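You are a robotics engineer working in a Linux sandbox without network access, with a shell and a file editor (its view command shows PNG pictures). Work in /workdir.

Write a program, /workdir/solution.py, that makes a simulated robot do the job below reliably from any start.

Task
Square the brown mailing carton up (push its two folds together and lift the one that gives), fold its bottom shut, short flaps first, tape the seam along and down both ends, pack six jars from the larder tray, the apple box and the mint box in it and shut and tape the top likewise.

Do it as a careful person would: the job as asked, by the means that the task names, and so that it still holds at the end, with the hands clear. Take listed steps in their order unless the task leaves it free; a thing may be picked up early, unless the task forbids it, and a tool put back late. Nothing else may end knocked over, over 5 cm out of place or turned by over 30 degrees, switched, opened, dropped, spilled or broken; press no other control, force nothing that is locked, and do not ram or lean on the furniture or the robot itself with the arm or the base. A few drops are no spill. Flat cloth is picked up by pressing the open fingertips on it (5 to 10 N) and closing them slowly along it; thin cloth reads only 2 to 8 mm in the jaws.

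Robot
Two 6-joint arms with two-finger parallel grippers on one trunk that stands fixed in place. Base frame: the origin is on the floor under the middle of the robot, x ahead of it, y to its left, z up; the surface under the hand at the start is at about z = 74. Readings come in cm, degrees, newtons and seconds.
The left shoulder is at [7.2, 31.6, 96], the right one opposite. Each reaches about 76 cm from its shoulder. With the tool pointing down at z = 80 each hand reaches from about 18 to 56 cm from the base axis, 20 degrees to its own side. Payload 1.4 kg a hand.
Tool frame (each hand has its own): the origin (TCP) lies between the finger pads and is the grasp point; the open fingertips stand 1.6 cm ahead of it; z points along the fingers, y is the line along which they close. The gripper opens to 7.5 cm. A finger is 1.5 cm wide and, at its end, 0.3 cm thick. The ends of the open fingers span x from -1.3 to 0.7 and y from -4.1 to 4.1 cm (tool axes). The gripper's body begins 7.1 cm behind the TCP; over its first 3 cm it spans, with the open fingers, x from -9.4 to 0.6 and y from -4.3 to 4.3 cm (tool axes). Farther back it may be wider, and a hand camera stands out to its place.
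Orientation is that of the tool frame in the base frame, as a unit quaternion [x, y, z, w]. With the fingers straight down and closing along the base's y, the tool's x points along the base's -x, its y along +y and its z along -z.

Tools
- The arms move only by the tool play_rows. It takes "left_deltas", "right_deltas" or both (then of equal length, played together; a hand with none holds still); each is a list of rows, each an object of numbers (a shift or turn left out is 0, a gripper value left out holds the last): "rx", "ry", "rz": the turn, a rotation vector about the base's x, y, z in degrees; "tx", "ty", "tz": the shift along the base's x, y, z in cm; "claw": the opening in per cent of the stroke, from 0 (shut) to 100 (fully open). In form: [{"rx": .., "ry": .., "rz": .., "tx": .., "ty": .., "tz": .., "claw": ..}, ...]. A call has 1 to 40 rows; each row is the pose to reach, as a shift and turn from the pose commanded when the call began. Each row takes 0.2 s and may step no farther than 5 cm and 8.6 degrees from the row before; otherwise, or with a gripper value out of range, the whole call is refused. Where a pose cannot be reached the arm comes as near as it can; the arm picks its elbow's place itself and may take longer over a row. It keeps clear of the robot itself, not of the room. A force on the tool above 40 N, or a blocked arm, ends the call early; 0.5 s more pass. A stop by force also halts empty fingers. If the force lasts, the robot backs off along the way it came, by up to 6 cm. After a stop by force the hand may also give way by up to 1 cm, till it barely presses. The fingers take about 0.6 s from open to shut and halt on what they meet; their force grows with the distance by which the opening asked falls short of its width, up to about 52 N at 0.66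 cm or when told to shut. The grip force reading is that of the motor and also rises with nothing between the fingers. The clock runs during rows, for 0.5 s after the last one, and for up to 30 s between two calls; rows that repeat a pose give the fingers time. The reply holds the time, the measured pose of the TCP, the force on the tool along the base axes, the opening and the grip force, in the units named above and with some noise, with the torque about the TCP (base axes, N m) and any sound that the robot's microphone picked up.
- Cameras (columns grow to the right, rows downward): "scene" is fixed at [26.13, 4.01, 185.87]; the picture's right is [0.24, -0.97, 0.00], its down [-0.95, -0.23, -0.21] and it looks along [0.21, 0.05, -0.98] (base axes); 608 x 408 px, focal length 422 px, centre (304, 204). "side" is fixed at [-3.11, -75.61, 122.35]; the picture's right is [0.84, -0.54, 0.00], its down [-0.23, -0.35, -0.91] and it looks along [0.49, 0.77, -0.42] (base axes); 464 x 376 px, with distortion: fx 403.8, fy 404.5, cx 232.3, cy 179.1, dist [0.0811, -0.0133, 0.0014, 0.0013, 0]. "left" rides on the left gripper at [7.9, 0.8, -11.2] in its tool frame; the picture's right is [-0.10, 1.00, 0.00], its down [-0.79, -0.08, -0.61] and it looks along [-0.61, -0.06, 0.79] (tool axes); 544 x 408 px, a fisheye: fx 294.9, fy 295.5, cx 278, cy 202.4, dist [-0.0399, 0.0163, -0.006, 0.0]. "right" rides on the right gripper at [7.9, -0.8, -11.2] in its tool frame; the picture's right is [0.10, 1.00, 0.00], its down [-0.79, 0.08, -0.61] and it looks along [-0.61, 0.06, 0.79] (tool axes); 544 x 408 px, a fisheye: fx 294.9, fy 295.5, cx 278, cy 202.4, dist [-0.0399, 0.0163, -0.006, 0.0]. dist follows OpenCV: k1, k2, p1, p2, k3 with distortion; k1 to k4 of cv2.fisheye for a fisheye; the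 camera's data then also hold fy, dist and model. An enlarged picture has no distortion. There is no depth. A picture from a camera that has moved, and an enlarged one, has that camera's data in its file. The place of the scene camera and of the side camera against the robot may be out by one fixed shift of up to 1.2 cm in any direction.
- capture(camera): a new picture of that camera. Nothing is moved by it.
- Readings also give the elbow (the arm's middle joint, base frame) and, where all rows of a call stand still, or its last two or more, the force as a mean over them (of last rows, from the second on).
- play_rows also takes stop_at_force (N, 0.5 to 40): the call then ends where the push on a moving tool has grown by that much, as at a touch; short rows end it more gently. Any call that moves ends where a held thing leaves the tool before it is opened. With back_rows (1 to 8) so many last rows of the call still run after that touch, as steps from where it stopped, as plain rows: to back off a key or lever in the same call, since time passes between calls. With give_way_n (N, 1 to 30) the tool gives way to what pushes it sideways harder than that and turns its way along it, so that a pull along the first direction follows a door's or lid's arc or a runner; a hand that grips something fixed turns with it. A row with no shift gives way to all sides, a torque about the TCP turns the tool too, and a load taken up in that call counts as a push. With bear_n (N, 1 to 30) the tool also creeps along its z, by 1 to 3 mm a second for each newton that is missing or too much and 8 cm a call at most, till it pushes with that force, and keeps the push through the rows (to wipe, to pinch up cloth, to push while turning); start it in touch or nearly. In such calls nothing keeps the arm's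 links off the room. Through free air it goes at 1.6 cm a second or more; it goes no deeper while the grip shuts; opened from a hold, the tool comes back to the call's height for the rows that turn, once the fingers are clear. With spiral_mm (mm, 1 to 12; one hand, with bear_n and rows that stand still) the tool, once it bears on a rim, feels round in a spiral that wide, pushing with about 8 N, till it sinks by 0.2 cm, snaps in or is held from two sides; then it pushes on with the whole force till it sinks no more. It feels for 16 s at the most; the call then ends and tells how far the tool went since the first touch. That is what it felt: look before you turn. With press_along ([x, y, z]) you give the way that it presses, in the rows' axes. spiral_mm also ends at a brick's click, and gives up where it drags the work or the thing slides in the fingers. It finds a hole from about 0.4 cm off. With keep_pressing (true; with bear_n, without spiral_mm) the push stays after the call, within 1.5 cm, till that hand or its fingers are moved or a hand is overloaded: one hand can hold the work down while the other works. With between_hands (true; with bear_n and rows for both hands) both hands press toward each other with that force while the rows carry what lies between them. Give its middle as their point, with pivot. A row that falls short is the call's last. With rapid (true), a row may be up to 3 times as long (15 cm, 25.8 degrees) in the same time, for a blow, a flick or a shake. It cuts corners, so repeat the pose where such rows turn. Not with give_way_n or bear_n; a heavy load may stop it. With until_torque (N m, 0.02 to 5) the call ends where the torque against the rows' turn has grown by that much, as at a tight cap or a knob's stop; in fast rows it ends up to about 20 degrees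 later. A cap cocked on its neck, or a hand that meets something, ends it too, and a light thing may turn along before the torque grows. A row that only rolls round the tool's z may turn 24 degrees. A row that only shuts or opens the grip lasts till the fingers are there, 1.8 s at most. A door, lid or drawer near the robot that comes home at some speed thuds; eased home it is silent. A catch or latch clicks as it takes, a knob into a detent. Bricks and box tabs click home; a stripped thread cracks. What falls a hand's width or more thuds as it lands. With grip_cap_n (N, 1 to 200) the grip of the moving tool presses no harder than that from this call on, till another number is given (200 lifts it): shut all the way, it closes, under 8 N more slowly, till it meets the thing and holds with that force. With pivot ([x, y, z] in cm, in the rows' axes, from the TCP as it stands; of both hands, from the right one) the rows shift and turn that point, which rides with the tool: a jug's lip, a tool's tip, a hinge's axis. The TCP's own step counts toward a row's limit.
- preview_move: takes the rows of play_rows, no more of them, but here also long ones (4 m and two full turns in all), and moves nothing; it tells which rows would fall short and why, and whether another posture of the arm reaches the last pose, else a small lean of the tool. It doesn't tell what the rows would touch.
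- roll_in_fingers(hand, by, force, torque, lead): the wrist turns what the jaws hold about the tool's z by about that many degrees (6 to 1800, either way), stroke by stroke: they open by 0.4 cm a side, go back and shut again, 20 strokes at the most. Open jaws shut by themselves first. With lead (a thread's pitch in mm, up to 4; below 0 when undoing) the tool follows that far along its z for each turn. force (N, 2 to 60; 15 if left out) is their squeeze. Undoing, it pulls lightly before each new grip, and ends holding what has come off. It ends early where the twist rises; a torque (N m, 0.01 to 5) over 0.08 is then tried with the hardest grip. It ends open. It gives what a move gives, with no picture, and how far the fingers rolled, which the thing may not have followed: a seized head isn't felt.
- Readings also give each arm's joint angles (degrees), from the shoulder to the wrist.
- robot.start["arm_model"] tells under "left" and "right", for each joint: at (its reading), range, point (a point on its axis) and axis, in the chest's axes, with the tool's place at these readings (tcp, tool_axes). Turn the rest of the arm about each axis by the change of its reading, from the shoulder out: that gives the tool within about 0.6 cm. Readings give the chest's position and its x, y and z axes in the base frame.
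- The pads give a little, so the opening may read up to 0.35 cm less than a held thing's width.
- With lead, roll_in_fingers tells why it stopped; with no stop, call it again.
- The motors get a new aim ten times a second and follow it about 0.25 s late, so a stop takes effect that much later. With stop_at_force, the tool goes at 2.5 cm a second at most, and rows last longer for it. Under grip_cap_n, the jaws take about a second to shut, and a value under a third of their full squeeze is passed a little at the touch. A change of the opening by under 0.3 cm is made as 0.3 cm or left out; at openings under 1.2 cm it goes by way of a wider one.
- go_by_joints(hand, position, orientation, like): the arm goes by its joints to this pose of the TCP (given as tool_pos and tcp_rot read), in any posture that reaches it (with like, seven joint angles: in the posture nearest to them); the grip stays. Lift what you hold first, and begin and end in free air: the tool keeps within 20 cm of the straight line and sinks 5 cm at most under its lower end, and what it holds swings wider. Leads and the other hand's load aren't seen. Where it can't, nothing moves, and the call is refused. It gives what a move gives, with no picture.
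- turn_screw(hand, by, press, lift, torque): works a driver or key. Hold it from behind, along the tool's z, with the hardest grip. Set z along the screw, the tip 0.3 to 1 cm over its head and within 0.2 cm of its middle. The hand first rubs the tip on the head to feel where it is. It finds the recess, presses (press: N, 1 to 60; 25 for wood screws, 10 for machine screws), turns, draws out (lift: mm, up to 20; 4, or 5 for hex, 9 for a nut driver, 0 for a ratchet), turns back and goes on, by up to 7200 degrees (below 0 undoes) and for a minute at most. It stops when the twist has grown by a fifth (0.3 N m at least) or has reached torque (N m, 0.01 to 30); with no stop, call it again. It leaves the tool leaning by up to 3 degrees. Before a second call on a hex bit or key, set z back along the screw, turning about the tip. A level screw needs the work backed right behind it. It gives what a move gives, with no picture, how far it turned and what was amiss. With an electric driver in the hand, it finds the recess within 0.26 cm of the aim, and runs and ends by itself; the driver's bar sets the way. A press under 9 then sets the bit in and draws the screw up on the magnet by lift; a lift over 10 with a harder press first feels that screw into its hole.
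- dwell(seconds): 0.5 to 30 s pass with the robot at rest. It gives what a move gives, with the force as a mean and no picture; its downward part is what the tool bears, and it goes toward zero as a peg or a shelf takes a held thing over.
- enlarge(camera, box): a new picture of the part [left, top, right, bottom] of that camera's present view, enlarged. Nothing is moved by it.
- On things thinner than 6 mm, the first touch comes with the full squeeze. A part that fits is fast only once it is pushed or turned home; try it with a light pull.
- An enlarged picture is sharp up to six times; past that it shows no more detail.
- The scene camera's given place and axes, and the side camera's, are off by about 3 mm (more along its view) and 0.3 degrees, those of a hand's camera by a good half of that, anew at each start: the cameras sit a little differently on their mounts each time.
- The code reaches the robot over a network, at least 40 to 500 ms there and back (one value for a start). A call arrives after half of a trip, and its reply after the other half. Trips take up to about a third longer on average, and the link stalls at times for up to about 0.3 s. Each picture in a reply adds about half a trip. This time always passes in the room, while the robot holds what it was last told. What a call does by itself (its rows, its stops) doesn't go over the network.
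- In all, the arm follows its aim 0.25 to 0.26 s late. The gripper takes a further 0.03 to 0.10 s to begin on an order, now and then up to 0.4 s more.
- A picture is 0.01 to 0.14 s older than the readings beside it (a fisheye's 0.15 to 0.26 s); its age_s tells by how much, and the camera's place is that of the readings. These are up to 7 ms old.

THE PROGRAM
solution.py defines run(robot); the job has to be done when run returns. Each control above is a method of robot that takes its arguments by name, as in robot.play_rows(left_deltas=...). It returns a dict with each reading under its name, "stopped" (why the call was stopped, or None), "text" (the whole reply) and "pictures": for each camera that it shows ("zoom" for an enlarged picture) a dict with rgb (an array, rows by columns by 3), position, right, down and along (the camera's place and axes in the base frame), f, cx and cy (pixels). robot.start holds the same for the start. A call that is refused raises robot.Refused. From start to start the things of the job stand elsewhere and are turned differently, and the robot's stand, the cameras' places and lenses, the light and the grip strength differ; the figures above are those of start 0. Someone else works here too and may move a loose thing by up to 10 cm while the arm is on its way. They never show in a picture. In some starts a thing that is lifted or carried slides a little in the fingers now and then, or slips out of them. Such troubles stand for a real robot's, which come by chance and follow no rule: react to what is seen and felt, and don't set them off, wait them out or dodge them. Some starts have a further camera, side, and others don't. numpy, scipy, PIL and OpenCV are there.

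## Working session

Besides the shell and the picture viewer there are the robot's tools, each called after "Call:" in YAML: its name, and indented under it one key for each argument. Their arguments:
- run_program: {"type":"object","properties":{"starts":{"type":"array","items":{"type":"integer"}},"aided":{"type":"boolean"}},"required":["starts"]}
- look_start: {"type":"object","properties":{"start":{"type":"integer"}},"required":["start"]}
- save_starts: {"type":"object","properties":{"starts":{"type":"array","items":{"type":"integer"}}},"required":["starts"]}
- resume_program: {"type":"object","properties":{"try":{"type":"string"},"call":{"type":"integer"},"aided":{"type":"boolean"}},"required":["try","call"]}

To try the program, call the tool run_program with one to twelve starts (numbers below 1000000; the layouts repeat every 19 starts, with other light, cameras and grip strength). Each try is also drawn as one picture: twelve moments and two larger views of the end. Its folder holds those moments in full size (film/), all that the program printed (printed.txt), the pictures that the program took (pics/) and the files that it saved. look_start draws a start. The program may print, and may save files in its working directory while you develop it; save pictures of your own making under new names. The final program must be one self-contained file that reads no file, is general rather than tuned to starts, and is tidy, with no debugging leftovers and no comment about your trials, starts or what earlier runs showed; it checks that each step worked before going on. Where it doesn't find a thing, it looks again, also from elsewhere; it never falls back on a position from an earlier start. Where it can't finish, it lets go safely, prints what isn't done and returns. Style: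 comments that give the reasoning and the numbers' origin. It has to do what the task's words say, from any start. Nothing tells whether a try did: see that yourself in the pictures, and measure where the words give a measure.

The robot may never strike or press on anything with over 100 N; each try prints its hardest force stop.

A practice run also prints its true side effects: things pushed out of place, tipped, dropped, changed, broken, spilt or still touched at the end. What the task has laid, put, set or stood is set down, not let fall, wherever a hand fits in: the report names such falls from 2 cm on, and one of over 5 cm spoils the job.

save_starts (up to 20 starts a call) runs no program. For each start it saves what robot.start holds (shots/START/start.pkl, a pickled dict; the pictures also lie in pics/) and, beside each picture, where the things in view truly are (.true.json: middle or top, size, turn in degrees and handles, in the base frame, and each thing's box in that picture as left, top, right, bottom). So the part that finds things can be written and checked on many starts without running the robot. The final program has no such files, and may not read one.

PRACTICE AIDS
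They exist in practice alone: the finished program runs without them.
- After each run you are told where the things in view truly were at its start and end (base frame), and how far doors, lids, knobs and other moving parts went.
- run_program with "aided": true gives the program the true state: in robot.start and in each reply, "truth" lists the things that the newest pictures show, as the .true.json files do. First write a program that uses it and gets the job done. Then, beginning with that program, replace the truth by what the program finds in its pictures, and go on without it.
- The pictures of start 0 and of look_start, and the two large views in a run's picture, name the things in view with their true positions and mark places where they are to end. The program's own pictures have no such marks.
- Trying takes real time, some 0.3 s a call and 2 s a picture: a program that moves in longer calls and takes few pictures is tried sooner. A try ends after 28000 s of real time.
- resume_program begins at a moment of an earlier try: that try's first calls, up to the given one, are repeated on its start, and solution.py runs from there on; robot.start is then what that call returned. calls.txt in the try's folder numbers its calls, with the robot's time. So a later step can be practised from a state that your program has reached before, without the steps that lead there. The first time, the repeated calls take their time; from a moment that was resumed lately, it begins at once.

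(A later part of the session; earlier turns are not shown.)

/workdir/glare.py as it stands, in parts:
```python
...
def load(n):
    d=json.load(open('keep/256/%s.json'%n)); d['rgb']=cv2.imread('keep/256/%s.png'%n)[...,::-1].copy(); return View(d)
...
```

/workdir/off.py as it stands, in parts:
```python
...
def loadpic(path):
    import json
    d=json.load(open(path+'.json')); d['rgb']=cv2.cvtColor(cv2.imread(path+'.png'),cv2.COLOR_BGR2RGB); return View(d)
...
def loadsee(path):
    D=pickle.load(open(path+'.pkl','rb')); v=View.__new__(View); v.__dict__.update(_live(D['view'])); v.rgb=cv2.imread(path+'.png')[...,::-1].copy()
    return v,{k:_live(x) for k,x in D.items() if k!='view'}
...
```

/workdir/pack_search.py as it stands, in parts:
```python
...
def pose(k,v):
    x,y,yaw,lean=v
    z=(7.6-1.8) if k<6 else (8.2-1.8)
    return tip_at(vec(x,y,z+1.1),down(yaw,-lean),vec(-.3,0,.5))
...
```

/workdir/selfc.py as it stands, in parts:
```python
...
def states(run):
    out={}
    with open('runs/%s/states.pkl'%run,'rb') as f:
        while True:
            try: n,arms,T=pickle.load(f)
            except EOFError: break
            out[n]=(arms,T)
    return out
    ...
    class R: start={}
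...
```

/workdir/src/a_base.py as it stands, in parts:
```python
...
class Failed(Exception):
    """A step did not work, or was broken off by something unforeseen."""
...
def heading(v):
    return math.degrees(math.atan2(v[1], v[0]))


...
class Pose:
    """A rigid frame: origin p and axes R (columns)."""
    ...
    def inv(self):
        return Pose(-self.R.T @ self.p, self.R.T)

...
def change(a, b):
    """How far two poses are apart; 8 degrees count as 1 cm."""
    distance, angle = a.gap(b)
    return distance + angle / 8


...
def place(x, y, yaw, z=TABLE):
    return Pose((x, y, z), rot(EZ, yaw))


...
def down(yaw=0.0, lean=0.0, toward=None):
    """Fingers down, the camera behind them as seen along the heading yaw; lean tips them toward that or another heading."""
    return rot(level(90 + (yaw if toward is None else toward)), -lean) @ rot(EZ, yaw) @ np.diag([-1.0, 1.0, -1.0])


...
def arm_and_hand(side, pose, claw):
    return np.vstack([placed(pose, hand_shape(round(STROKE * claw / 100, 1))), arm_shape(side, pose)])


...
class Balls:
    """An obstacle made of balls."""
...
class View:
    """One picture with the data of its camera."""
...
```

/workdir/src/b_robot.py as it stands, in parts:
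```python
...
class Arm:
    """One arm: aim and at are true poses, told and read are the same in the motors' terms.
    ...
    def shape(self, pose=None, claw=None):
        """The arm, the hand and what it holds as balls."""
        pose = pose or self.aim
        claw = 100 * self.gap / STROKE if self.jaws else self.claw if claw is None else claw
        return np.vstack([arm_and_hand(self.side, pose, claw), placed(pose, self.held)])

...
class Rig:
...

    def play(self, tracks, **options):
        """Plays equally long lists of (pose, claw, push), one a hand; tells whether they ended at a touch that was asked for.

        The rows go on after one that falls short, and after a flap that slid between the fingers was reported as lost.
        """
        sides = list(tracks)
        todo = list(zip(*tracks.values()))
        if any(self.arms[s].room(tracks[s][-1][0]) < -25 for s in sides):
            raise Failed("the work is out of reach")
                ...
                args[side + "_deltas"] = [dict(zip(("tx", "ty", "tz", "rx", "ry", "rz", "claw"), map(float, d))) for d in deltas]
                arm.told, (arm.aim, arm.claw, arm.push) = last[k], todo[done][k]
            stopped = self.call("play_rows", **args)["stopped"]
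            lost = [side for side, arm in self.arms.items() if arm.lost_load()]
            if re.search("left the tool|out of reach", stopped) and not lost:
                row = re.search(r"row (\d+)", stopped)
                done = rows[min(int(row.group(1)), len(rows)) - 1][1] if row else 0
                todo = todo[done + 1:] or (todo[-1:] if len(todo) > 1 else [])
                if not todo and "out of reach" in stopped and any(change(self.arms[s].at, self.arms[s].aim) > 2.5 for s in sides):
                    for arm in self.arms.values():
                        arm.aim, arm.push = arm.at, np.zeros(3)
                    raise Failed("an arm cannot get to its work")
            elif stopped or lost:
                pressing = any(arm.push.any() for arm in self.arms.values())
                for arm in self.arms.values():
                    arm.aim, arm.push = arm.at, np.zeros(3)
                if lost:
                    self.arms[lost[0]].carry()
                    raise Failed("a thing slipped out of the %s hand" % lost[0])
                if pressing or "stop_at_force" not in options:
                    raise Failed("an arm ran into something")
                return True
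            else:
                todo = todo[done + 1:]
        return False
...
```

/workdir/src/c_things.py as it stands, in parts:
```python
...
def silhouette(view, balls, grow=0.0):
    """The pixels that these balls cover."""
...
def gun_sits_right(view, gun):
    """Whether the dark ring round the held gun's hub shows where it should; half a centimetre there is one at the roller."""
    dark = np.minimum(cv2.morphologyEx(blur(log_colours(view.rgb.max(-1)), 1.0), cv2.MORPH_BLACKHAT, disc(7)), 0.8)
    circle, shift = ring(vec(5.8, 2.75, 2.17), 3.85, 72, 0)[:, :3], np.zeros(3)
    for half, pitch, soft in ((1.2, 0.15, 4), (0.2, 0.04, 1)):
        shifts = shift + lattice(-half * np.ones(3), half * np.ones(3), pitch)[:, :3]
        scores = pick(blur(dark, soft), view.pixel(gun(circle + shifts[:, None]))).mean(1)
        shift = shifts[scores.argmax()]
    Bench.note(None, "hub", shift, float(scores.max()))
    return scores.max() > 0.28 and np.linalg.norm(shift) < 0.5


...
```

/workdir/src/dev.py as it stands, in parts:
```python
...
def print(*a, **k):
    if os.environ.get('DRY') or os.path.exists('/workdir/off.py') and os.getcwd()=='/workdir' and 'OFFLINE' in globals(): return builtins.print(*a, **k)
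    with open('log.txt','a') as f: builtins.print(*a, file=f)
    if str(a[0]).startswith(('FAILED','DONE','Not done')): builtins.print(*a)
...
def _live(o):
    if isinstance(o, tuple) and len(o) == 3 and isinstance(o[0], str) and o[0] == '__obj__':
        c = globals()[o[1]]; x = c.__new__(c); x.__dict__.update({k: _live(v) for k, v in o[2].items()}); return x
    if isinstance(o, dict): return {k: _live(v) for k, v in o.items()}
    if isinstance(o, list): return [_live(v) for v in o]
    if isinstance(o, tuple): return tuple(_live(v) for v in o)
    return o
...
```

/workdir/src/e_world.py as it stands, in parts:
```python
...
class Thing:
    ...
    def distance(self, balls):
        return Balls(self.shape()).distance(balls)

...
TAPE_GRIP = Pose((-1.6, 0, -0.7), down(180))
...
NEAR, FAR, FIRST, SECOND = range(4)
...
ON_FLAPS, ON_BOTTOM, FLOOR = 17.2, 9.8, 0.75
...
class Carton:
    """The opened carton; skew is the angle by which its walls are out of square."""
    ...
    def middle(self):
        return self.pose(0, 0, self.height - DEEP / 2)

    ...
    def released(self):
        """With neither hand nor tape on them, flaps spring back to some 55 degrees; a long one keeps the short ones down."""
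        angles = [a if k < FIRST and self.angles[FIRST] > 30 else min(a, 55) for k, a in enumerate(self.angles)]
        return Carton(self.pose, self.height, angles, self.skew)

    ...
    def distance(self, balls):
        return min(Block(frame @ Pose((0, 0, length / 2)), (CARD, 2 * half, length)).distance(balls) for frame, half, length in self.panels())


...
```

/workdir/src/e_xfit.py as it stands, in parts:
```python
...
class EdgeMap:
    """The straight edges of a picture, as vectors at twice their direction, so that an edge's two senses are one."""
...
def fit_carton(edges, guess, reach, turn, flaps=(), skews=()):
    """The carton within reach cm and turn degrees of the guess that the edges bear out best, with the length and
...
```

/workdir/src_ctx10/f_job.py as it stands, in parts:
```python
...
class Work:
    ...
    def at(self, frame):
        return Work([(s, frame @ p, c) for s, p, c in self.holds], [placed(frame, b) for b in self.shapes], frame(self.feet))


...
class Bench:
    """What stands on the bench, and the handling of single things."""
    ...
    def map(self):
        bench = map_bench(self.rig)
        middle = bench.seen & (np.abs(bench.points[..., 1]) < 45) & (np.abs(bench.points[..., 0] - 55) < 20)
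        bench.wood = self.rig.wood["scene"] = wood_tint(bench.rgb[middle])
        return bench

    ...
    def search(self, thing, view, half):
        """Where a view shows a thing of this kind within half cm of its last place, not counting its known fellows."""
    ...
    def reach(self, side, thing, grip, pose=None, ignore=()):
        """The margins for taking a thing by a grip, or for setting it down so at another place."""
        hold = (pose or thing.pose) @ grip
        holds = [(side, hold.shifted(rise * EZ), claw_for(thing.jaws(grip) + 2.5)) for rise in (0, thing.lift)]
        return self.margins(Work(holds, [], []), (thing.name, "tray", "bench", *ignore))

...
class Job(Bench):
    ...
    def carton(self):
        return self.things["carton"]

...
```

View /workdir/v.png

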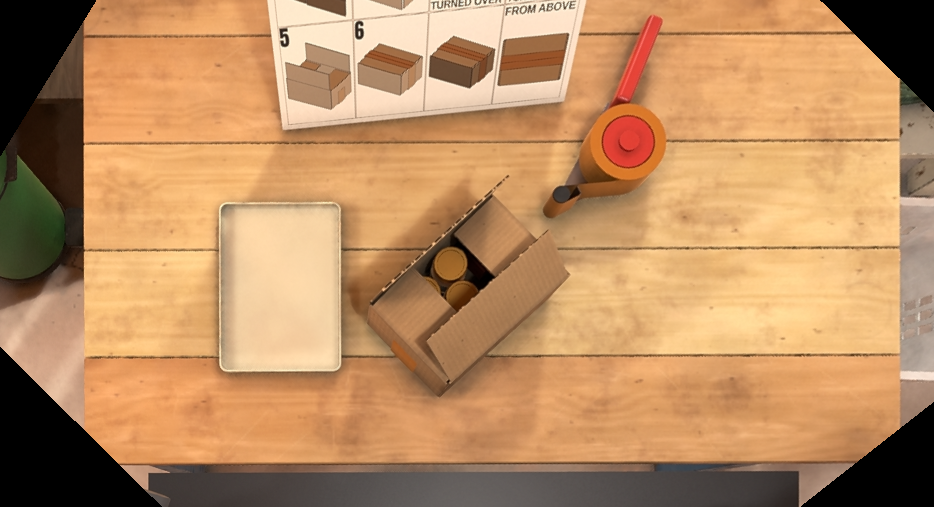

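```bash
cd /workdir && for d in runs/084_start* runs/090_start*; do echo ${d##*/} $(grep -h " hub " $d/log.txt | sed 's/.*hub//' | tr -s ' ' | tr '\n' '|'); done; cat > /tmp/q.py <<'E'
exec(open('/workdir/selfc.py').read().split("if __name__")[0])
import json
CAM=Pose((7.9,-0.8,-11.2),Rotation.from_matrix(np.column_stack([[0.10,1,0],[-.79,.08,-.61],[-.61,.06,.79]])).as_matrix())
S=pickle.load(open('shots/2/start.pkl','rb')); v=View(S['pictures']['right']); a=Arm('right',S); CAM=a.read.inv()@v.pose; print(CAM.p)
for s in range(266,278):
    fs=sorted(glob.glob('runs/103_start%d/pics/*.png'%s)); o=[]
    Bench.note=lambda self,*w:o.append('%s %.2f %.2f'%(w[1].round(2),np.linalg.norm(w[1]),w[2]))
    for a,b in zip(fs,fs[1:]):
        if b.endswith('right.png') and a.endswith('zoom.png') and int(b.split('/')[-1][:3])==int(a.split('/')[-1][:3])+1:
            v=loadpic(b[:-4]); _fhg(v,v.pose@CAM.inv()@TAPE_GRIP.inv())
    print(s,' | '.join(o))
E
python3 /tmp/q.py
```

```text
084_start218 [-0.11 0.08 -0.07] 0.47| [-0.15 0.04 0. ] 0.48|
084_start219 [-0.15 0.11 -0.11] 0.48| [-0.07 0.11 -0.03] 0.48|
084_start220 [0.04 0. 0.08] 0.47| [ 0.15 -0.04 -0.19] 0.47|
084_start221 [-0.26 0.11 0.12] 0.49| [-0.08 0.08 -0.12] 0.47|
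084_start222 [ 0. -0.04 0.19] 0.47|
084_start223 [0.03 0.08 0.07] 0.49| [-0.04 0.11 0.07] 0.49|
084_start224 [-0.03 -0.08 -0.03] 0.47| [ 0.49 -0.08 -0.11] 0.45| [0.37 0. 0.03] 0.45| [ 0.04 0. -0.07] 0.47| [ 0.15 -0.04 -0.11] 0.47|
084_start225 [ 0.04 -0.04 -0.11] 0.47| [-0.15 0. 0.11] 0.47|
084_start226 [0.04 0.11 0.08] 0.47| [0.23 0.11 0.04] 0.47| [0.34 0.11 0.08] 0.45| [-0.19 0.08 0.07] 0.49| [-0.37 0.11 0.04] 0.5|
084_start227 [ 0.04 -0.04 -0.18] 0.45| [ 0. -0.04 -0.15] 0.45|
084_start228 [ 0.07 0.04 -0.23] 0.47| [-0.04 0.08 -0.08] 0.47|
084_start229 [ 0. 0. -0.11] 0.46|
090_start230 [ 0.08 -0.04 -0.14] 0.47| [ 0.04 0. -0.15] 0.47|
090_start231 [-0.04 0. 0.18] 0.47| [0.26 0.04 0.07] 0.45|
090_start232 [ 0. 0. -0.04] 0.47| [-0.11 0. -0.03] 0.47|
090_start233 [-0.11 0.04 0.04] 0.47| [ 0.04 0.11 -0.03] 0.46|
090_start234 [ 0. -0.07 0.07] 0.48| [ 0.04 -0.04 0. ] 0.47|
090_start235 [-0.15 -0.11 -0.07] 0.49| [ 0.19 -0.11 -0.26] 0.47|
090_start236 [0.04 0.11 0.34] 0.47| [0.16 0.07 0.16] 0.47|
090_start237 [-0.04 0.11 0.07] 0.47| [0. 0.11 0.04] 0.47|
090_start238 [ 0.23 -0.04 0.01] 0.47| [ 0.19 -0.04 -0.18] 0.46|
090_start239 [ 0.15 -0.04 0. ] 0.49| [ 0.11 -0.04 -0.3 ] 0.49|
090_start240 [0.04 0.11 0.04] 0.45| [0.15 0.04 0.07] 0.46|
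090_start241 [ 0. 0. -0.15] 0.47| [ 0.11 0. -0.15] 0.47|
[  7.85  -0.81 -11.23]
266 [-0.08  0.08  0.03] 0.12 0.47 | [-0.07  0.07  0.08] 0.13 0.47
267 [0.11 0.15 0.41] 0.45 0.45 | [0.   0.15 0.26] 0.30 0.46
268 [-0.22  0.   -0.03] 0.22 0.48 | [-0.22  0.   -0.07] 0.23 0.48
269 [-0.12  0.08 -0.12] 0.19 0.47 | [ 0.12  0.07 -0.29] 0.32 0.46
270 [ 0.04 -0.04 -0.15] 0.16 0.47 | [ 0.04  0.   -0.15] 0.16 0.47
271 [0.15 0.04 0.04] 0.16 0.45 | [ 0.85 -1.36 -0.71] 1.75 0.12 | [0.03 0.04 0.18] 0.19 0.46
272 [0.15 0.15 0.  ] 0.21 0.46
273 [-0.3   0.15 -0.34] 0.48 0.49 | [-0.3   0.11 -0.56] 0.64 0.49
274 [ 0.71  0.15 -0.45] 0.85 0.42 | [0.04 0.07 0.  ] 0.08 0.46 | [-0.07  0.07 -0.22] 0.24 0.46
275 [-0.26 -0.15 -0.26] 0.40 0.48 | [-0.26 -0.15 -0.37] 0.48 0.48
276 [ 0.11 -0.15 -0.04] 0.19 0.45 | [ 0.   -0.15  0.  ] 0.15 0.47
277 [0.08 0.3  0.12] 0.33 0.46 | [ 0.26  0.34 -0.49] 0.65 0.44 | [ 0.7  -1.28 -1.4 ] 2.02 0.10 | [ 0.52  0.38 -1.4 ] 1.54 0.39 | [ 0.08  0.3  -0.11] 0.33 0.46
```

```bash
cd /workdir && cat > /tmp/q2.py <<'E'
exec(open('/workdir/selfc.py').read().split("if __name__")[0])
for run,g,ns in (('103_start277',place(41.2,0.2,132),(548,572,629,631,650)),('103_start272',place(37.9,-3.4,137),(483,515,714))):
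    for n in ns:
        v=loadpic('runs/%s/pics/%d_zoom'%(run,n)); e=EdgeMap(v,np.zeros(v.rgb.shape[:2],bool))
        for A in ([90,90,55,55],):
            f0=fit_carton(e,Carton(g,ON_BOTTOM,A),12,25)
            f=fit_carton(e,Carton(g,ON_BOTTOM,A),12,25,[FIRST,SECOND]); c=f.carton
            print(run,n,A,'fixed %.0f %.2f'%f0[:2],f0.carton.middle[:2],'free %.0f %.2f'%f[:2],c.middle[:2],round(heading(c.pose.R[:,0])),c.angles)
# all earlier sightings with released long flaps
for p in sorted(glob.glob('runs/0[6-9]*/see*.pkl')+glob.glob('runs/1*/see*.pkl')):
    try: D=pickle.load(open(p,'rb')); g=_live(D['guess'])
    except Exception: continue
    if 55 in g.angles[2:] and 'arms' in D:
        v,D=loadsee(p[:-4]); arms=D['arms']
        if min(np.linalg.norm((a.at.p-g.middle)[:2]) for a in arms.values())<25: continue
        e=EdgeMap(v,silhouette(v,np.vstack([a.shape(a.at) for a in arms.values()]),0.5))
        f0=fit_carton(e,g,12,25); f=fit_carton(e,g,12,25,[FIRST,SECOND])
        print(p[5:-4],'SU'[g.height==ON_BOTTOM],g.angles,'fixed %.0f %.2f'%f0[:2],'free %.0f %.2f'%f[:2],f.carton.angles,(f.carton.middle-f0.carton.middle)[:2],flush=True)
E
timeout 550 python3 /tmp/q2.py
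```

```text
103_start277 548 [90, 90, 55, 55] fixed 37 0.25 [40.42 -0.7 ] free 43 0.28 [40.42 -0.69] 137 [90, 90, 52, 52]
103_start277 572 [90, 90, 55, 55] fixed 18 0.12 [41.02 -0.56] free 36 0.21 [40.96 -0.55] 134 [90, 90, 0, 55]
103_start277 629 [90, 90, 55, 55] fixed 23 0.15 [41.25 -0.72] free 35 0.22 [41.3 -0.7] 133 [90, 90, 12, 55]
103_start277 631 [90, 90, 55, 55] fixed 23 0.15 [41.26 -0.72] free 39 0.25 [41.37 -0.62] 133 [90, 90, 12, 52]
103_start277 650 [90, 90, 55, 55] fixed 22 0.14 [41.4  -0.73] free 33 0.20 [41.42 -0.73] 132 [90, 90, 8, 55]
103_start272 483 [90, 90, 55, 55] fixed 35 0.23 [38.68 -2.53] free 41 0.27 [38.66 -2.5 ] 137 [90, 90, 52, 52]
103_start272 515 [90, 90, 55, 55] fixed 35 0.23 [38.68 -2.53] free 41 0.26 [38.67 -2.51] 137 [90, 90, 52, 52]
103_start272 714 [90, 90, 55, 55] fixed 35 0.23 [38.67 -2.52] free 41 0.26 [38.66 -2.5 ] 137 [90, 90, 52, 52]
064_start43/see178 S [90, 90, 55, 55] fixed 33 0.19 free 41 0.23 [90, 90, 52, 52] [0.   0.02]
064_start43/see214 S [90, 90, 55, 55] fixed 33 0.19 free 41 0.24 [90, 90, 52, 52] [-0.01  0.04]
064_start43/see248 S [90, 90, 55, 55] fixed 33 0.19 free 41 0.24 [90, 90, 52, 52] [-0.    0.03]
064_start43/see282 S [90, 90, 55, 55] fixed 32 0.18 free 40 0.23 [90, 90, 52, 52] [0.01 0.03]
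064_start43/see333 S [90, 90, 55, 55] fixed 32 0.19 free 40 0.24 [90, 90, 52, 52] [0.01 0.04]
064_start43/see361 S [90, 90, 55, 55] fixed 32 0.19 free 41 0.24 [90, 90, 52, 52] [0.02 0.02]
065_start43/see459 U [90, 90, 55, 55] fixed 28 0.19 free 34 0.23 [90, 90, 52, 52] [0.06 0.01]
065_start43/see488 U [90, 90, 55, 55] fixed 28 0.19 free 34 0.23 [90, 90, 52, 52] [0.05 0.03]
065_start43/see517 U [90, 90, 55, 55] fixed 27 0.19 free 34 0.23 [90, 90, 52, 52] [0.06 0.03]
065_start43/see546 U [90, 90, 55, 55] fixed 27 0.19 free 34 0.23 [90, 90, 52, 52] [0.06 0.02]
065_start43/see566 U [90, 90, 55, 55] fixed 21 0.16 free 32 0.23 [90, 90, 40, 55] [ 0.03 -0.01]
065_start43/see567 U [90, 90, 55, 55] fixed 20 0.15 free 31 0.22 [90, 90, 40, 55] [ 0.01 -0.01]
065_start43/see591 U [90, 90, 55, 55] fixed 19 0.14 free 31 0.22 [90, 90, 40, 55] [ 0.01 -0.01]
065_start61/see173 S [90, 90, 55, 55] fixed 32 0.19 free 47 0.28 [90, 90, 52, 52] [-0.03  0.01]
065_start61/see185 S [90, 90, 55, 55] fixed 33 0.20 free 48 0.29 [90, 90, 52, 52] [-0.01  0.  ]
065_start61/see197 S [90, 90, 55, 55] fixed 32 0.19 free 48 0.29 [90, 90, 52, 52] [-0.02  0.01]
065_start61/see209 S [90, 90, 55, 55] fixed 32 0.19 free 48 0.29 [90, 90, 52, 52] [-0.01 -0.  ]
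065_start61/see223 S [90, 90, 55, 55] fixed 32 0.19 free 48 0.29 [90, 90, 52, 52] [-0.01 -0.  ]
065_start61/see247 S [90, 90, 55, 55] fixed 33 0.20 free 48 0.29 [90, 90, 52, 52] [-0.01 -0.  ]
066_start61/see173 S [90, 90, 55, 55] fixed 35 0.20 free 47 0.28 [90, 90, 52, 52] [-0.01  0.01]
073_start200/see481 U [90, 90, 55, 55] fixed 19 0.13 free 35 0.23 [90, 90, 55, 48] [-0.09 -0.04]
073_start202/see442 U [90, 90, 55, 55] fixed 29 0.18 free 52 0.33 [90, 90, 52, 48] [-0.11 -0.05]
073_start204/see176 S [90, 90, 55, 55] fixed 3 0.02 free 11 0.07 [90, 90, 56, 64] [-0.05  0.04]
073_start204/see177 S [90, 90, 55, 55] fixed 16 0.10 free 18 0.12 [90, 90, 56, 60] [-0.06  0.02]
073_start204/see178 S [90, 90, 55, 55] fixed 2 0.02 free 10 0.07 [90, 90, 56, 64] [-0.05  0.02]
073_start204/see213 S [90, 90, 55, 55] fixed 1 0.01 free 11 0.07 [90, 90, 55, 64] [-0.06 -0.  ]
073_start204/see214 S [90, 90, 55, 55] fixed 11 0.08 free 16 0.11 [90, 90, 56, 64] [-0.17 -0.02]
073_start204/see215 S [90, 90, 55, 55] fixed 2 0.01 free 11 0.08 [90, 90, 55, 64] [-0.07  0.  ]
073_start204/see216 S [90, 90, 55, 55] fixed 11 0.08 free 16 0.11 [90, 90, 56, 64] [-0.17 -0.03]
073_start204/see217 S [90, 90, 55, 55] fixed 2 0.01 free 11 0.08 [90, 90, 55, 64] [-0.06  0.01]
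073_start204/see218 S [90, 90, 55, 55] fixed 11 0.08 free 16 0.11 [90, 90, 56, 64] [-0.17 -0.03]
073_start204/see221 S [90, 90, 55, 55] fixed 1 0.01 free 10 0.07 [90, 90, 55, 64] [-0.06 -0.  ]
073_start204/see222 S [90, 90, 55, 55] fixed 11 0.08 free 16 0.11 [90, 90, 56, 64] [-0.16 -0.06]
073_start204/see223 S [90, 90, 55, 55] fixed 2 0.01 free 11 0.07 [90, 90, 55, 64] [-0.06  0.  ]
073_start204/see224 S [90, 90, 55, 55] fixed 12 0.08 free 14 0.10 [90, 90, 56, 60] [-0.08 -0.03]
073_start207/see453 U [90, 90, 55, 55] fixed 20 0.14 free 43 0.29 [90, 90, 55, 48] [-0.02 -0.03]
081_start204/see459 U [90, 90, 55, 55] fixed 2 0.02 free 31 0.23 [90, 90, 44, 32] [-0.02 -0.01]
081_start204/see487 U [90, 90, 55, 32] fixed 18 0.14 free 37 0.28 [90, 90, 48, 32] [-0.07 -0.07]
084_start222/see163 S [90, 90, 55, 55] fixed -6 -0.06 free 1 0.00 [90, 90, 52, 48] [-0.16  0.03]
084_start222/see164 S [90, 90, 55, 55] fixed 13 0.08 free 19 0.12 [90, 90, 52, 52] [-0.05 -0.01]
084_start222/see165 S [90, 90, 55, 55] fixed 1 0.01 free 13 0.08 [90, 90, 52, 52] [0.03 0.01]
084_start222/see186 S [90, 90, 55, 55] fixed 30 0.19 free 48 0.31 [90, 90, 52, 52] [-0.02 -0.01]
084_start222/see207 S [90, 90, 55, 55] fixed 30 0.19 free 48 0.31 [90, 90, 52, 52] [-0.03 -0.  ]
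084_start222/see228 S [90, 90, 55, 55] fixed 30 0.19 free 48 0.31 [90, 90, 52, 52] [-0.02 -0.  ]
084_start222/see251 S [90, 90, 55, 55] fixed 30 0.19 free 48 0.31 [90, 90, 52, 52] [-0.01 -0.01]
084_start222/see281 S [90, 90, 55, 55] fixed 30 0.19 free 48 0.31 [90, 90, 52, 52] [-0.01 -0.  ]
084_start224/see462 U [90, 90, 55, 55] fixed 27 0.21 free 37 0.29 [90, 90, 40, 55] [ 0.05 -0.02]
084_start224/see463 U [90, 90, 55, 55] fixed 26 0.21 free 37 0.29 [90, 90, 40, 55] [ 0.04 -0.01]
084_start224/see550 U [90, 90, 55, 55] fixed -0 -0.00 free 23 0.18 [90, 90, 48, 40] [-0.01 -0.11]
084_start224/see595 U [90, 90, 55, 55] fixed 0 0.00 free 28 0.22 [90, 90, 48, 44] [-0.05 -0.12]
084_start224/see642 U [90, 90, 55, 55] fixed -5 -0.04 free -1 -0.01 [90, 90, 60, 56] [-0.04 -0.21]
084_start224/see643 U [90, 90, 55, 55] fixed 6 0.05 free 9 0.07 [90, 90, 55, 56] [-0.  0.]
084_start224/see644 U [90, 90, 55, 55] fixed -3 -0.04 free -0 -0.00 [90, 90, 52, 56] [-0.22 -0.06]
084_start225/see158 S [90, 90, 55, 55] fixed -9 -0.05 free 2 0.01 [90, 90, 52, 52] [-0.11  0.04]
084_start225/see159 S [90, 90, 55, 55] fixed 8 0.04 free 15 0.08 [90, 90, 52, 52] [-0.08  0.03]
084_start225/see160 S [90, 90, 55, 55] fixed -9 -0.05 free 4 0.02 [90, 90, 52, 48] [-0.13  0.14]
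084_start225/see221 S [90, 90, 55, 55] fixed 28 0.16 free 36 0.20 [90, 90, 55, 32] [ 0.02 -0.01]
084_start226/see413 U [90, 90, 55, 55] fixed 10 0.07 free 38 0.26 [90, 90, 52, 44] [ 0.02 -0.06]
084_start226/see414 U [90, 90, 55, 55] fixed 10 0.07 free 39 0.26 [90, 90, 52, 44] [ 0.03 -0.05]
084_start226/see460 U [90, 90, 55, 55] fixed -5 -0.03 free 26 0.18 [90, 90, 84, 44] [-0.07 -0.06]
084_start226/see501 U [90, 90, 55, 55] fixed -4 -0.03 free 24 0.16 [90, 90, 48, 44] [-0.08 -0.07]
084_start226/see540 U [90, 90, 55, 55] fixed -4 -0.03 free 23 0.16 [90, 90, 48, 44] [-0.05 -0.04]
084_start226/see581 U [90, 90, 55, 55] fixed -4 -0.03 free 24 0.16 [90, 90, 48, 44] [ 0.   -0.04]
084_start229/see168 S [90, 90, 55, 55] fixed -5 -0.03 free 2 0.01 [90, 90, 84, 40] [-0.05  0.05]
084_start229/see169 S [90, 90, 55, 55] fixed -4 -0.02 free 13 0.07 [90, 90, 8, 44] [0.04 0.12]
084_start229/see170 S [90, 90, 55, 55] fixed -6 -0.04 free 1 0.00 [90, 90, 84, 55] [-0.05  0.02]
084_start229/see171 S [90, 90, 55, 55] fixed -4 -0.02 free 13 0.07 [90, 90, 8, 44] [0.03 0.12]
084_start229/see172 S [90, 90, 55, 55] fixed -6 -0.03 free 2 0.01 [90, 90, 84, 40] [-0.05  0.06]
084_start229/see173 S [90, 90, 55, 55] fixed -4 -0.02 free 12 0.06 [90, 90, 8, 52] [0.01 0.12]
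084_start229/see174 S [90, 90, 55, 55] fixed -6 -0.03 free 1 0.00 [90, 90, 84, 55] [-0.05  0.01]
084_start229/see175 S [90, 90, 55, 55] fixed -4 -0.02 free 12 0.06 [90, 90, 8, 52] [0.03 0.13]
084_start229/see178 S [90, 90, 55, 55] fixed -4 -0.03 free 3 0.02 [90, 90, 84, 40] [-0.03  0.03]
084_start229/see179 S [90, 90, 55, 55] fixed -4 -0.02 free 13 0.07 [90, 90, 8, 44] [0.05 0.13]
084_start229/see192 S [90, 90, 55, 55] fixed -6 -0.03 free 2 0.01 [90, 90, 84, 40] [-0.04  0.  ]
084_start229/see193 S [90, 90, 55, 55] fixed -4 -0.02 free 12 0.06 [90, 90, 8, 44] [0.02 0.09]
085_start222/see163 S [90, 90, 55, 55] fixed 44 0.29 free 49 0.31 [90, 90, 52, 52] [0.02 0.02]
086_start229/see168 S [90, 90, 55, 55] fixed 34 0.19 free 42 0.22 [90, 90, 52, 52] [-0.02 -0.03]
086_start229/see247 S [90, 90, 55, 55] fixed 36 0.19 free 44 0.23 [90, 90, 52, 52] [-0.03 -0.02]
086_start229/see288 S [90, 90, 55, 55] fixed 35 0.19 free 43 0.23 [90, 90, 52, 52] [-0.02 -0.01]
086_start229/see314 S [90, 90, 55, 55] fixed 35 0.19 free 44 0.23 [90, 90, 52, 52] [-0.02 -0.03]
086_start229/see317 S [90, 90, 55, 55] fixed 35 0.19 free 44 0.23 [90, 90, 52, 52] [-0.02 -0.03]
086_start229/see318 S [90, 90, 55, 55] fixed 35 0.19 free 43 0.23 [90, 90, 52, 52] [-0.02 -0.02]
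087_start229/see314 S [90, 90, 55, 55] fixed 36 0.19 free 44 0.23 [90, 90, 52, 52] [-0.04 -0.  ]
087_start229/see361 S [90, 90, 55, 55] fixed -8 -0.05 free -5 -0.03 [90, 90, 52, 52] [-0. -0.]
087_start229/see362 S [90, 90, 55, 55] fixed 45 0.29 free 50 0.32 [90, 90, 52, 52] [-0.04 -0.02]
087_start229/see363 S [90, 90, 55, 55] fixed -8 -0.08 free -7 -0.08 [90, 90, 56, 60] [-4.21 -0.08]
087_start229/see386 S [90, 90, 55, 55] fixed 36 0.23 free 45 0.28 [90, 90, 55, 52] [0.02 0.01]
087_start229/see409 S [90, 90, 55, 55] fixed 36 0.23 free 45 0.29 [90, 90, 55, 52] [0.01 0.02]
087_start229/see475 S [90, 90, 55, 55] fixed 36 0.23 free 45 0.29 [90, 90, 55, 52] [0.01 0.02]
087_start229/see498 S [90, 90, 55, 55] fixed 36 0.23 free 45 0.29 [90, 90, 55, 52] [0.01 0.02]
087_start229/see523 S [90, 90, 55, 55] fixed 36 0.23 free 45 0.29 [90, 90, 55, 52] [0.02 0.03]
087_start229/see546 S [90, 90, 55, 55] fixed 36 0.23 free 45 0.28 [90, 90, 55, 52] [0.01 0.02]
089_start223/see299 S [90, 90, 55, 55] fixed 41 0.31 free 52 0.38 [90, 90, 52, 52] [-0.04  0.03]
089_start223/see313 S [90, 90, 55, 55] fixed 31 0.21 free 46 0.31 [90, 90, 52, 52] [0.02 0.01]
089_start223/see644 U [90, 90, 55, 55] fixed 23 0.19 free 46 0.37 [90, 90, 52, 48] [-0.01  0.05]
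089_start223/see657 U [90, 90, 55, 55] fixed 29 0.22 free 49 0.37 [90, 90, 52, 52] [-0.03 -0.01]
095_start253/see157 S [90, 90, 55, 55] fixed 29 0.18 free 39 0.24 [90, 90, 52, 52] [ 0.02 -0.08]
095_start253/see521 U [90, 90, 55, 55] fixed 20 0.15 free 32 0.22 [90, 90, 52, 52] [ 0.04 -0.05]
```

```bash
cd /workdir && cat edit.py; cat final.sh; python3 - <<'E'
import re
def sub(f,a,b):
    s=open('src/'+f).read(); assert s.count(a)==1,(f,a,s.count(a)); open('src/'+f,'w').write(s.replace(a,b))
# a hand that was pressing has to rise clear, also when the call ran to its end
sub('b_robot.py','''                if not todo and "out of reach" in stopped and any(change(self.arms[s].at, self.arms[s].aim) > 2.5 for s in sides):
                    for arm in self.arms.values():
                        arm.aim, arm.push = arm.at, np.zeros(3)
                    raise Failed("an arm cannot get to its work")
            elif stopped or lost:
                pressing = any(arm.push.any() for arm in self.arms.values())
                for arm in self.arms.values():
                    arm.aim, arm.push = arm.at, np.zeros(3)
''','''                if not todo and "out of reach" in stopped and any(change(self.arms[s].at, self.arms[s].aim) > 2.5 for s in sides):
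                    self.break_off()
                    raise Failed("an arm cannot get to its work")
            elif stopped or lost:
                pressing = any(arm.push.any() for arm in self.arms.values())
                self.break_off()
''')
sub('b_robot.py','''    def play(self, tracks, **options):''','''    def break_off(self):
        """Both arms go on from where they are; one that was pressing is still in touch with its work."""
        for arm in self.arms.values():
            arm.aim, arm.push, arm.adrift = arm.at, np.zeros(3), arm.adrift or bool(arm.push.any())

    def play(self, tracks, **options):''')
sub('e_world.py','''spring back to some 55 degrees; a long one keeps the short ones down."""
        angles = [a if k < FIRST and self.angles[FIRST] > 30 else min(a, 55)''','''spring back to 52 degrees; a long one keeps the short ones down."""
        angles = [a if k < FIRST and max(self.angles[FIRST:]) > 30 else min(a, 52)''')
sub('c_things.py','np.linalg.norm(shift) < 0.5','np.abs(shift).max() < 0.55')
E
cat > /tmp/q.py <<'E'
exec(open('/workdir/selfc.py').read().split("if __name__")[0])
# distances of told poses, at stops and without
import re
lo=[]
for d in sorted(glob.glob('runs/08[49]_start*')+glob.glob('runs/090_start*')):
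    run=d[5:]; S=states(run); L=open(d+'/log.txt').read()
    bad={int(m[1]):m[2] for m in re.finditer(r'\[(\d+)\] \| \w+ hand out of reach.*would meet (the other arm|the robot)',L)}
    m=(99,0); at=[]
    for n,(arms,T) in S.items():
        A=_live(arms)
        B={s:arm_and_hand(s,a.told,a.claw) for s,a in A.items()}
        x=Balls(B['left']).distance(B['right'])
        if bad.get(n)=='the other arm': at.append((n,round(float(x),1)))
        elif n not in bad: m=min(m,(round(float(x),1),n))
    print(run,'least',m,'stops',at[:6],flush=True)
E
timeout 500 python3 /tmp/q.py
```

```text
def sub(path, old, new, n=1):
    path='/workdir/src/'+path.replace('.py','')+'.py'
    s=open(path).read(); assert s.count(old)>=1, (path, old[:70]); open(path,'w').write(s.replace(old,new) if n==0 else s.replace(old,new,n))
def between(path, a, b, new):
    path='/workdir/src/'+path.replace('.py','')+'.py'
    s=open(path).read(); i=s.index(a); j=s.index(b,i) if b else len(s); open(path,'w').write(s[:i]+new+s[j:])
#!/bin/bash
# final.sh [out] : the tidy build, without the development notes
cd /workdir; out=${1:-solution.py}
cat src/[a-i]_*.py | grep -v '\.note(' > $out; python3 -m py_compile $out && (python3 -m pyflakes $out 2>/dev/null; wc -l $out)
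084_start218 least (1.8, 440) stops []
084_start219 least (2.6, 391) stops []
084_start220 least (0.3, 397) stops []
084_start221 least (3.1, 380) stops []
084_start222 least (2.4, 121) stops []
084_start223 least (2.7, 121) stops []
084_start224 least (1.6, 127) stops [(531, 2.6), (532, 2.6), (533, 2.6), (534, 2.6), (535, 2.6), (536, 2.6)]
084_start225 least (0.6, 121) stops [(204, 5.2), (205, 5.3), (206, 5.2), (207, 5.1), (208, 5.2)]
084_start226 least (0.3, 386) stops [(441, 5.1), (442, 5.1), (443, 4.9), (444, 5.0), (445, 5.0), (446, 5.0)]
084_start227 least (2.8, 122) stops []
084_start228 least (1.9, 397) stops []
084_start229 least (1.1, 126) stops []
089_start223 least (2.7, 268) stops []
090_start230 least (1.7, 414) stops []
090_start231 least (1.5, 421) stops []
090_start232 least (1.7, 438) stops []
090_start233 least (1.1, 438) stops []
090_start234 least (2.4, 406) stops []
090_start235 least (1.7, 445) stops []
090_start236 least (2.7, 391) stops []
090_start237 least (1.8, 443) stops []
090_start238 least (2.5, 403) stops []
090_start239 least (0.6, 397) stops []
090_start240 least (3.0, 392) stops []
090_start241 least (2.5, 396) stops []
```

```bash
cd /workdir && cat > /tmp/q.py <<'E'
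import glob,re
for d in sorted(glob.glob('runs/084_start*')+glob.glob('runs/090_start*')+glob.glob('runs/095_start*')):
    L=open(d+'/log.txt').read(); m=re.search(r'standing \((.*?)\).*upright \((.*?)\)',L)
    if not m: continue
    st={'S':list(map(float,m[1].split())),'U':list(map(float,m[2].split()))}; o=[]; last=None
    for l in L.split('\n'):
        c=re.search(r' C ([SU])T? at \((.*?)\)',l)
        if c: last=c
        if ' hub ' in l:
            v=list(map(float,last[2].split())); o.append('%s %s d=%s'%(last[1],last[2],[round(a-b,1) for a,b in zip(v,st[last[1]])]))
    print(d[5:],' | '.join(dict.fromkeys(o))[:200])
E
python3 /tmp/q.py
```

```text
084_start218 S 45.8 -12.0 132 d=[0.8, 0.0, 6.0] | U 43.7 0.7 136 d=[0.7, -0.3, 2.0]
084_start219 S 42.4 -6.6 128 d=[0.4, 0.4, -2.0] | U 40.9 -3.1 131 d=[0.9, -0.1, 1.0]
084_start220 S 43.0 -6.5 130 d=[1.0, 0.5, 0.0] | U 39.9 -0.1 139 d=[0.9, -0.1, 1.0]
084_start221 S 40.7 -6.2 131 d=[-0.3, -0.2, 1.0] | U 39.9 -2.0 129 d=[-0.1, 0.0, -1.0]
084_start222 S 42.2 -7.3 134 d=[0.2, -0.3, 4.0]
084_start223 S 40.4 -8.8 126 d=[0.4, -0.8, 0.0] | U 41.6 -3.9 126 d=[0.6, -0.9, 0.0]
084_start224 S 42.4 -7.3 133 d=[0.4, -0.3, 3.0] | U 42.1 11.1 115 d=[3.1, 11.1, -23.0] | U 42.1 11.1 116 d=[3.1, 11.1, -22.0]
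084_start225 S 44.9 13.8 121 d=[2.9, 20.8, -9.0] | S 45.0 13.8 121 d=[3.0, 20.8, -9.0]
084_start226 S 42.8 -8.7 138 d=[0.8, -1.7, 8.0] | U 44.2 6.2 102 d=[4.2, 8.2, -28.0] | U 44.1 6.3 102 d=[4.1, 8.3, -28.0]
084_start227 S 40.4 -8.2 126 d=[0.4, -0.2, 0.0] | U 40.4 -1.9 132 d=[0.4, 0.1, -2.0]
084_start228 S 41.8 -6.9 135 d=[0.8, 0.1, 5.0] | U 38.9 -3.5 130 d=[-0.1, -0.5, 0.0]
084_start229 S 42.5 -7.9 134 d=[0.5, -0.9, 4.0]
090_start230 S 42.7 -7.0 131 d=[0.7, 0.0, 1.0] | U 40.1 -1.9 130 d=[0.1, 0.1, 0.0]
090_start231 S 40.8 -7.2 130 d=[-0.2, -0.2, 0.0] | U 40.5 -1.5 134 d=[0.5, -0.5, 0.0]
090_start232 S 42.0 -6.6 135 d=[1.0, 0.4, 5.0] | U 39.5 -4.1 130 d=[0.5, -1.1, 0.0]
090_start233 S 41.4 -6.6 134 d=[0.4, 0.4, 4.0] | U 40.5 -1.1 133 d=[0.5, -0.1, -1.0]
090_start234 S 40.4 -8.2 128 d=[0.4, -0.2, 2.0] | U 38.2 -5.0 127 d=[0.2, -1.0, 1.0]
090_start235 S 42.6 -7.5 130 d=[0.6, -0.5, 0.0] | U 40.6 -2.5 134 d=[0.6, -0.5, 0.0]
090_start236 S 41.6 -7.2 133 d=[0.6, -0.2, 3.0] | U 41.1 -2.4 131 d=[1.1, -0.4, 1.0]
090_start237 S 45.6 -12.1 132 d=[0.6, -0.1, 6.0] | U 44.1 1.7 138 d=[0.1, -0.3, 0.0]
090_start238 S 42.7 -7.8 131 d=[0.7, -0.8, 1.0] | U 40.8 -3.0 134 d=[0.8, -1.0, 0.0]
090_start239 S 42.1 -7.4 132 d=[0.1, -0.4, 2.0] | U 41.2 -0.8 139 d=[1.2, -0.8, 1.0]
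090_start240 S 41.3 -6.7 129 d=[0.3, 0.3, -1.0] | U 40.2 -2.0 129 d=[0.2, 0.0, -1.0]
090_start241 S 42.8 -7.1 129 d=[0.8, -0.1, -1.0] | U 40.8 -2.2 131 d=[0.8, -0.2, 1.0]
095_start245 S 42.9 -8.1 133 d=[0.9, -1.1, 3.0] | S 42.9 -8.0 133 d=[0.9, -1.0, 3.0] | U 40.3 -3.0 129 d=[0.3, -1.0, -1.0]
095_start251 S 41.3 -7.2 131 d=[0.3, -0.2, 1.0] | U 40.6 -2.4 130 d=[0.6, -0.4, 0.0]
095_start252 S 41.8 -8.5 136 d=[-0.2, -1.5, 6.0] | U 40.3 -4.7 130 d=[0.3, -2.7, 0.0]
095_start253 S 40.1 -7.8 127 d=[0.1, 0.2, 1.0] | U 38.2 -4.0 129 d=[0.2, 0.0, -1.0]
```

```bash
cd /workdir && ls && wc -l src/*.py solution.py && diff -r src_bak_1500 src
```

```text
__pycache__
ar.py
body.py
build.sh
cases.pkl
dl.sh
dry.py
dryall.py
e1.py
edit.py
ends.png
ends.py
ends2.py
ev.pkl
ev.py
ev2.py
ev3.py
evshow.py
exp
final.sh
final_0910.py
final_1240.py
final_1345.py
final_preview.py
find000.pkl
find000.png
fit.py
fit2.py
gf.py
glare.py
k.py
k2.py
k3.py
keep
last.sh
lat.py
lb.py
log.sh
m0.png
m1.png
m12.png
m16.png
m4.png
m8.png
mis.sh
mont.py
off.py
p1.txt
p2.txt
pack3.py
pack_search.py
pack_search2.py
pics
pk.py
pk2.py
ps1.pkl
ps2.pkl
reg.py
reg12.pkl
reg18.pkl
reg2.py
reg6.pkl
rg.py
rg2.py
runs
selfc.py
shots
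solution.py
sq.py
src
src_bak_0640
src_bak_0830
src_bak_1220
src_bak_1500
src_ctx10
st.py
start0
sv.py
t0.png
t1.png
t1.py
t2.png
t3.png
unused.py
v.png
v2.png
wall.py
   319 src/a_base.py
   296 src/b_robot.py
   112 src/c_see.py
   253 src/c_things.py
   115 src/d_calib.py
   295 src/dev.py
   365 src/e_world.py
   128 src/e_xfit.py
    74 src/f_plan.py
   108 src/g_strip.py
   373 src/h_bench.py
   655 src/i_job.py
  2779 solution.py
  5872 total
diff -r src_bak_1500/b_robot.py src/b_robot.py
139a140,144
>     def break_off(self):
>         """Both arms go on from where they are; one that was pressing is still in touch with its work."""
>         for arm in self.arms.values():
>             arm.aim, arm.push, arm.adrift = arm.at, np.zeros(3), arm.adrift or bool(arm.push.any())
> 
176,177c181
<                     for arm in self.arms.values():
<                         arm.aim, arm.push = arm.at, np.zeros(3)
---
>                     self.break_off()
181,182c185
<                 for arm in self.arms.values():
<                     arm.aim, arm.push = arm.at, np.zeros(3)
---
>                 self.break_off()
diff -r src_bak_1500/c_things.py src/c_things.py
243c243
<     return scores.max() > 0.28 and np.linalg.norm(shift) < 0.5
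---
>     return scores.max() > 0.28 and np.abs(shift).max() < 0.55
diff -r src_bak_1500/e_world.py src/e_world.py
183,184c183,184
<         """With neither hand nor tape on them, flaps spring back to some 55 degrees; a long one keeps the short ones down."""
<         angles = [a if k < FIRST and self.angles[FIRST] > 30 else min(a, 55) for k, a in enumerate(self.angles)]
---
>         """With neither hand nor tape on them, flaps spring back to 52 degrees; a long one keeps the short ones down."""
>         angles = [a if k < FIRST and max(self.angles[FIRST:]) > 30 else min(a, 52) for k, a in enumerate(self.angles)]
```

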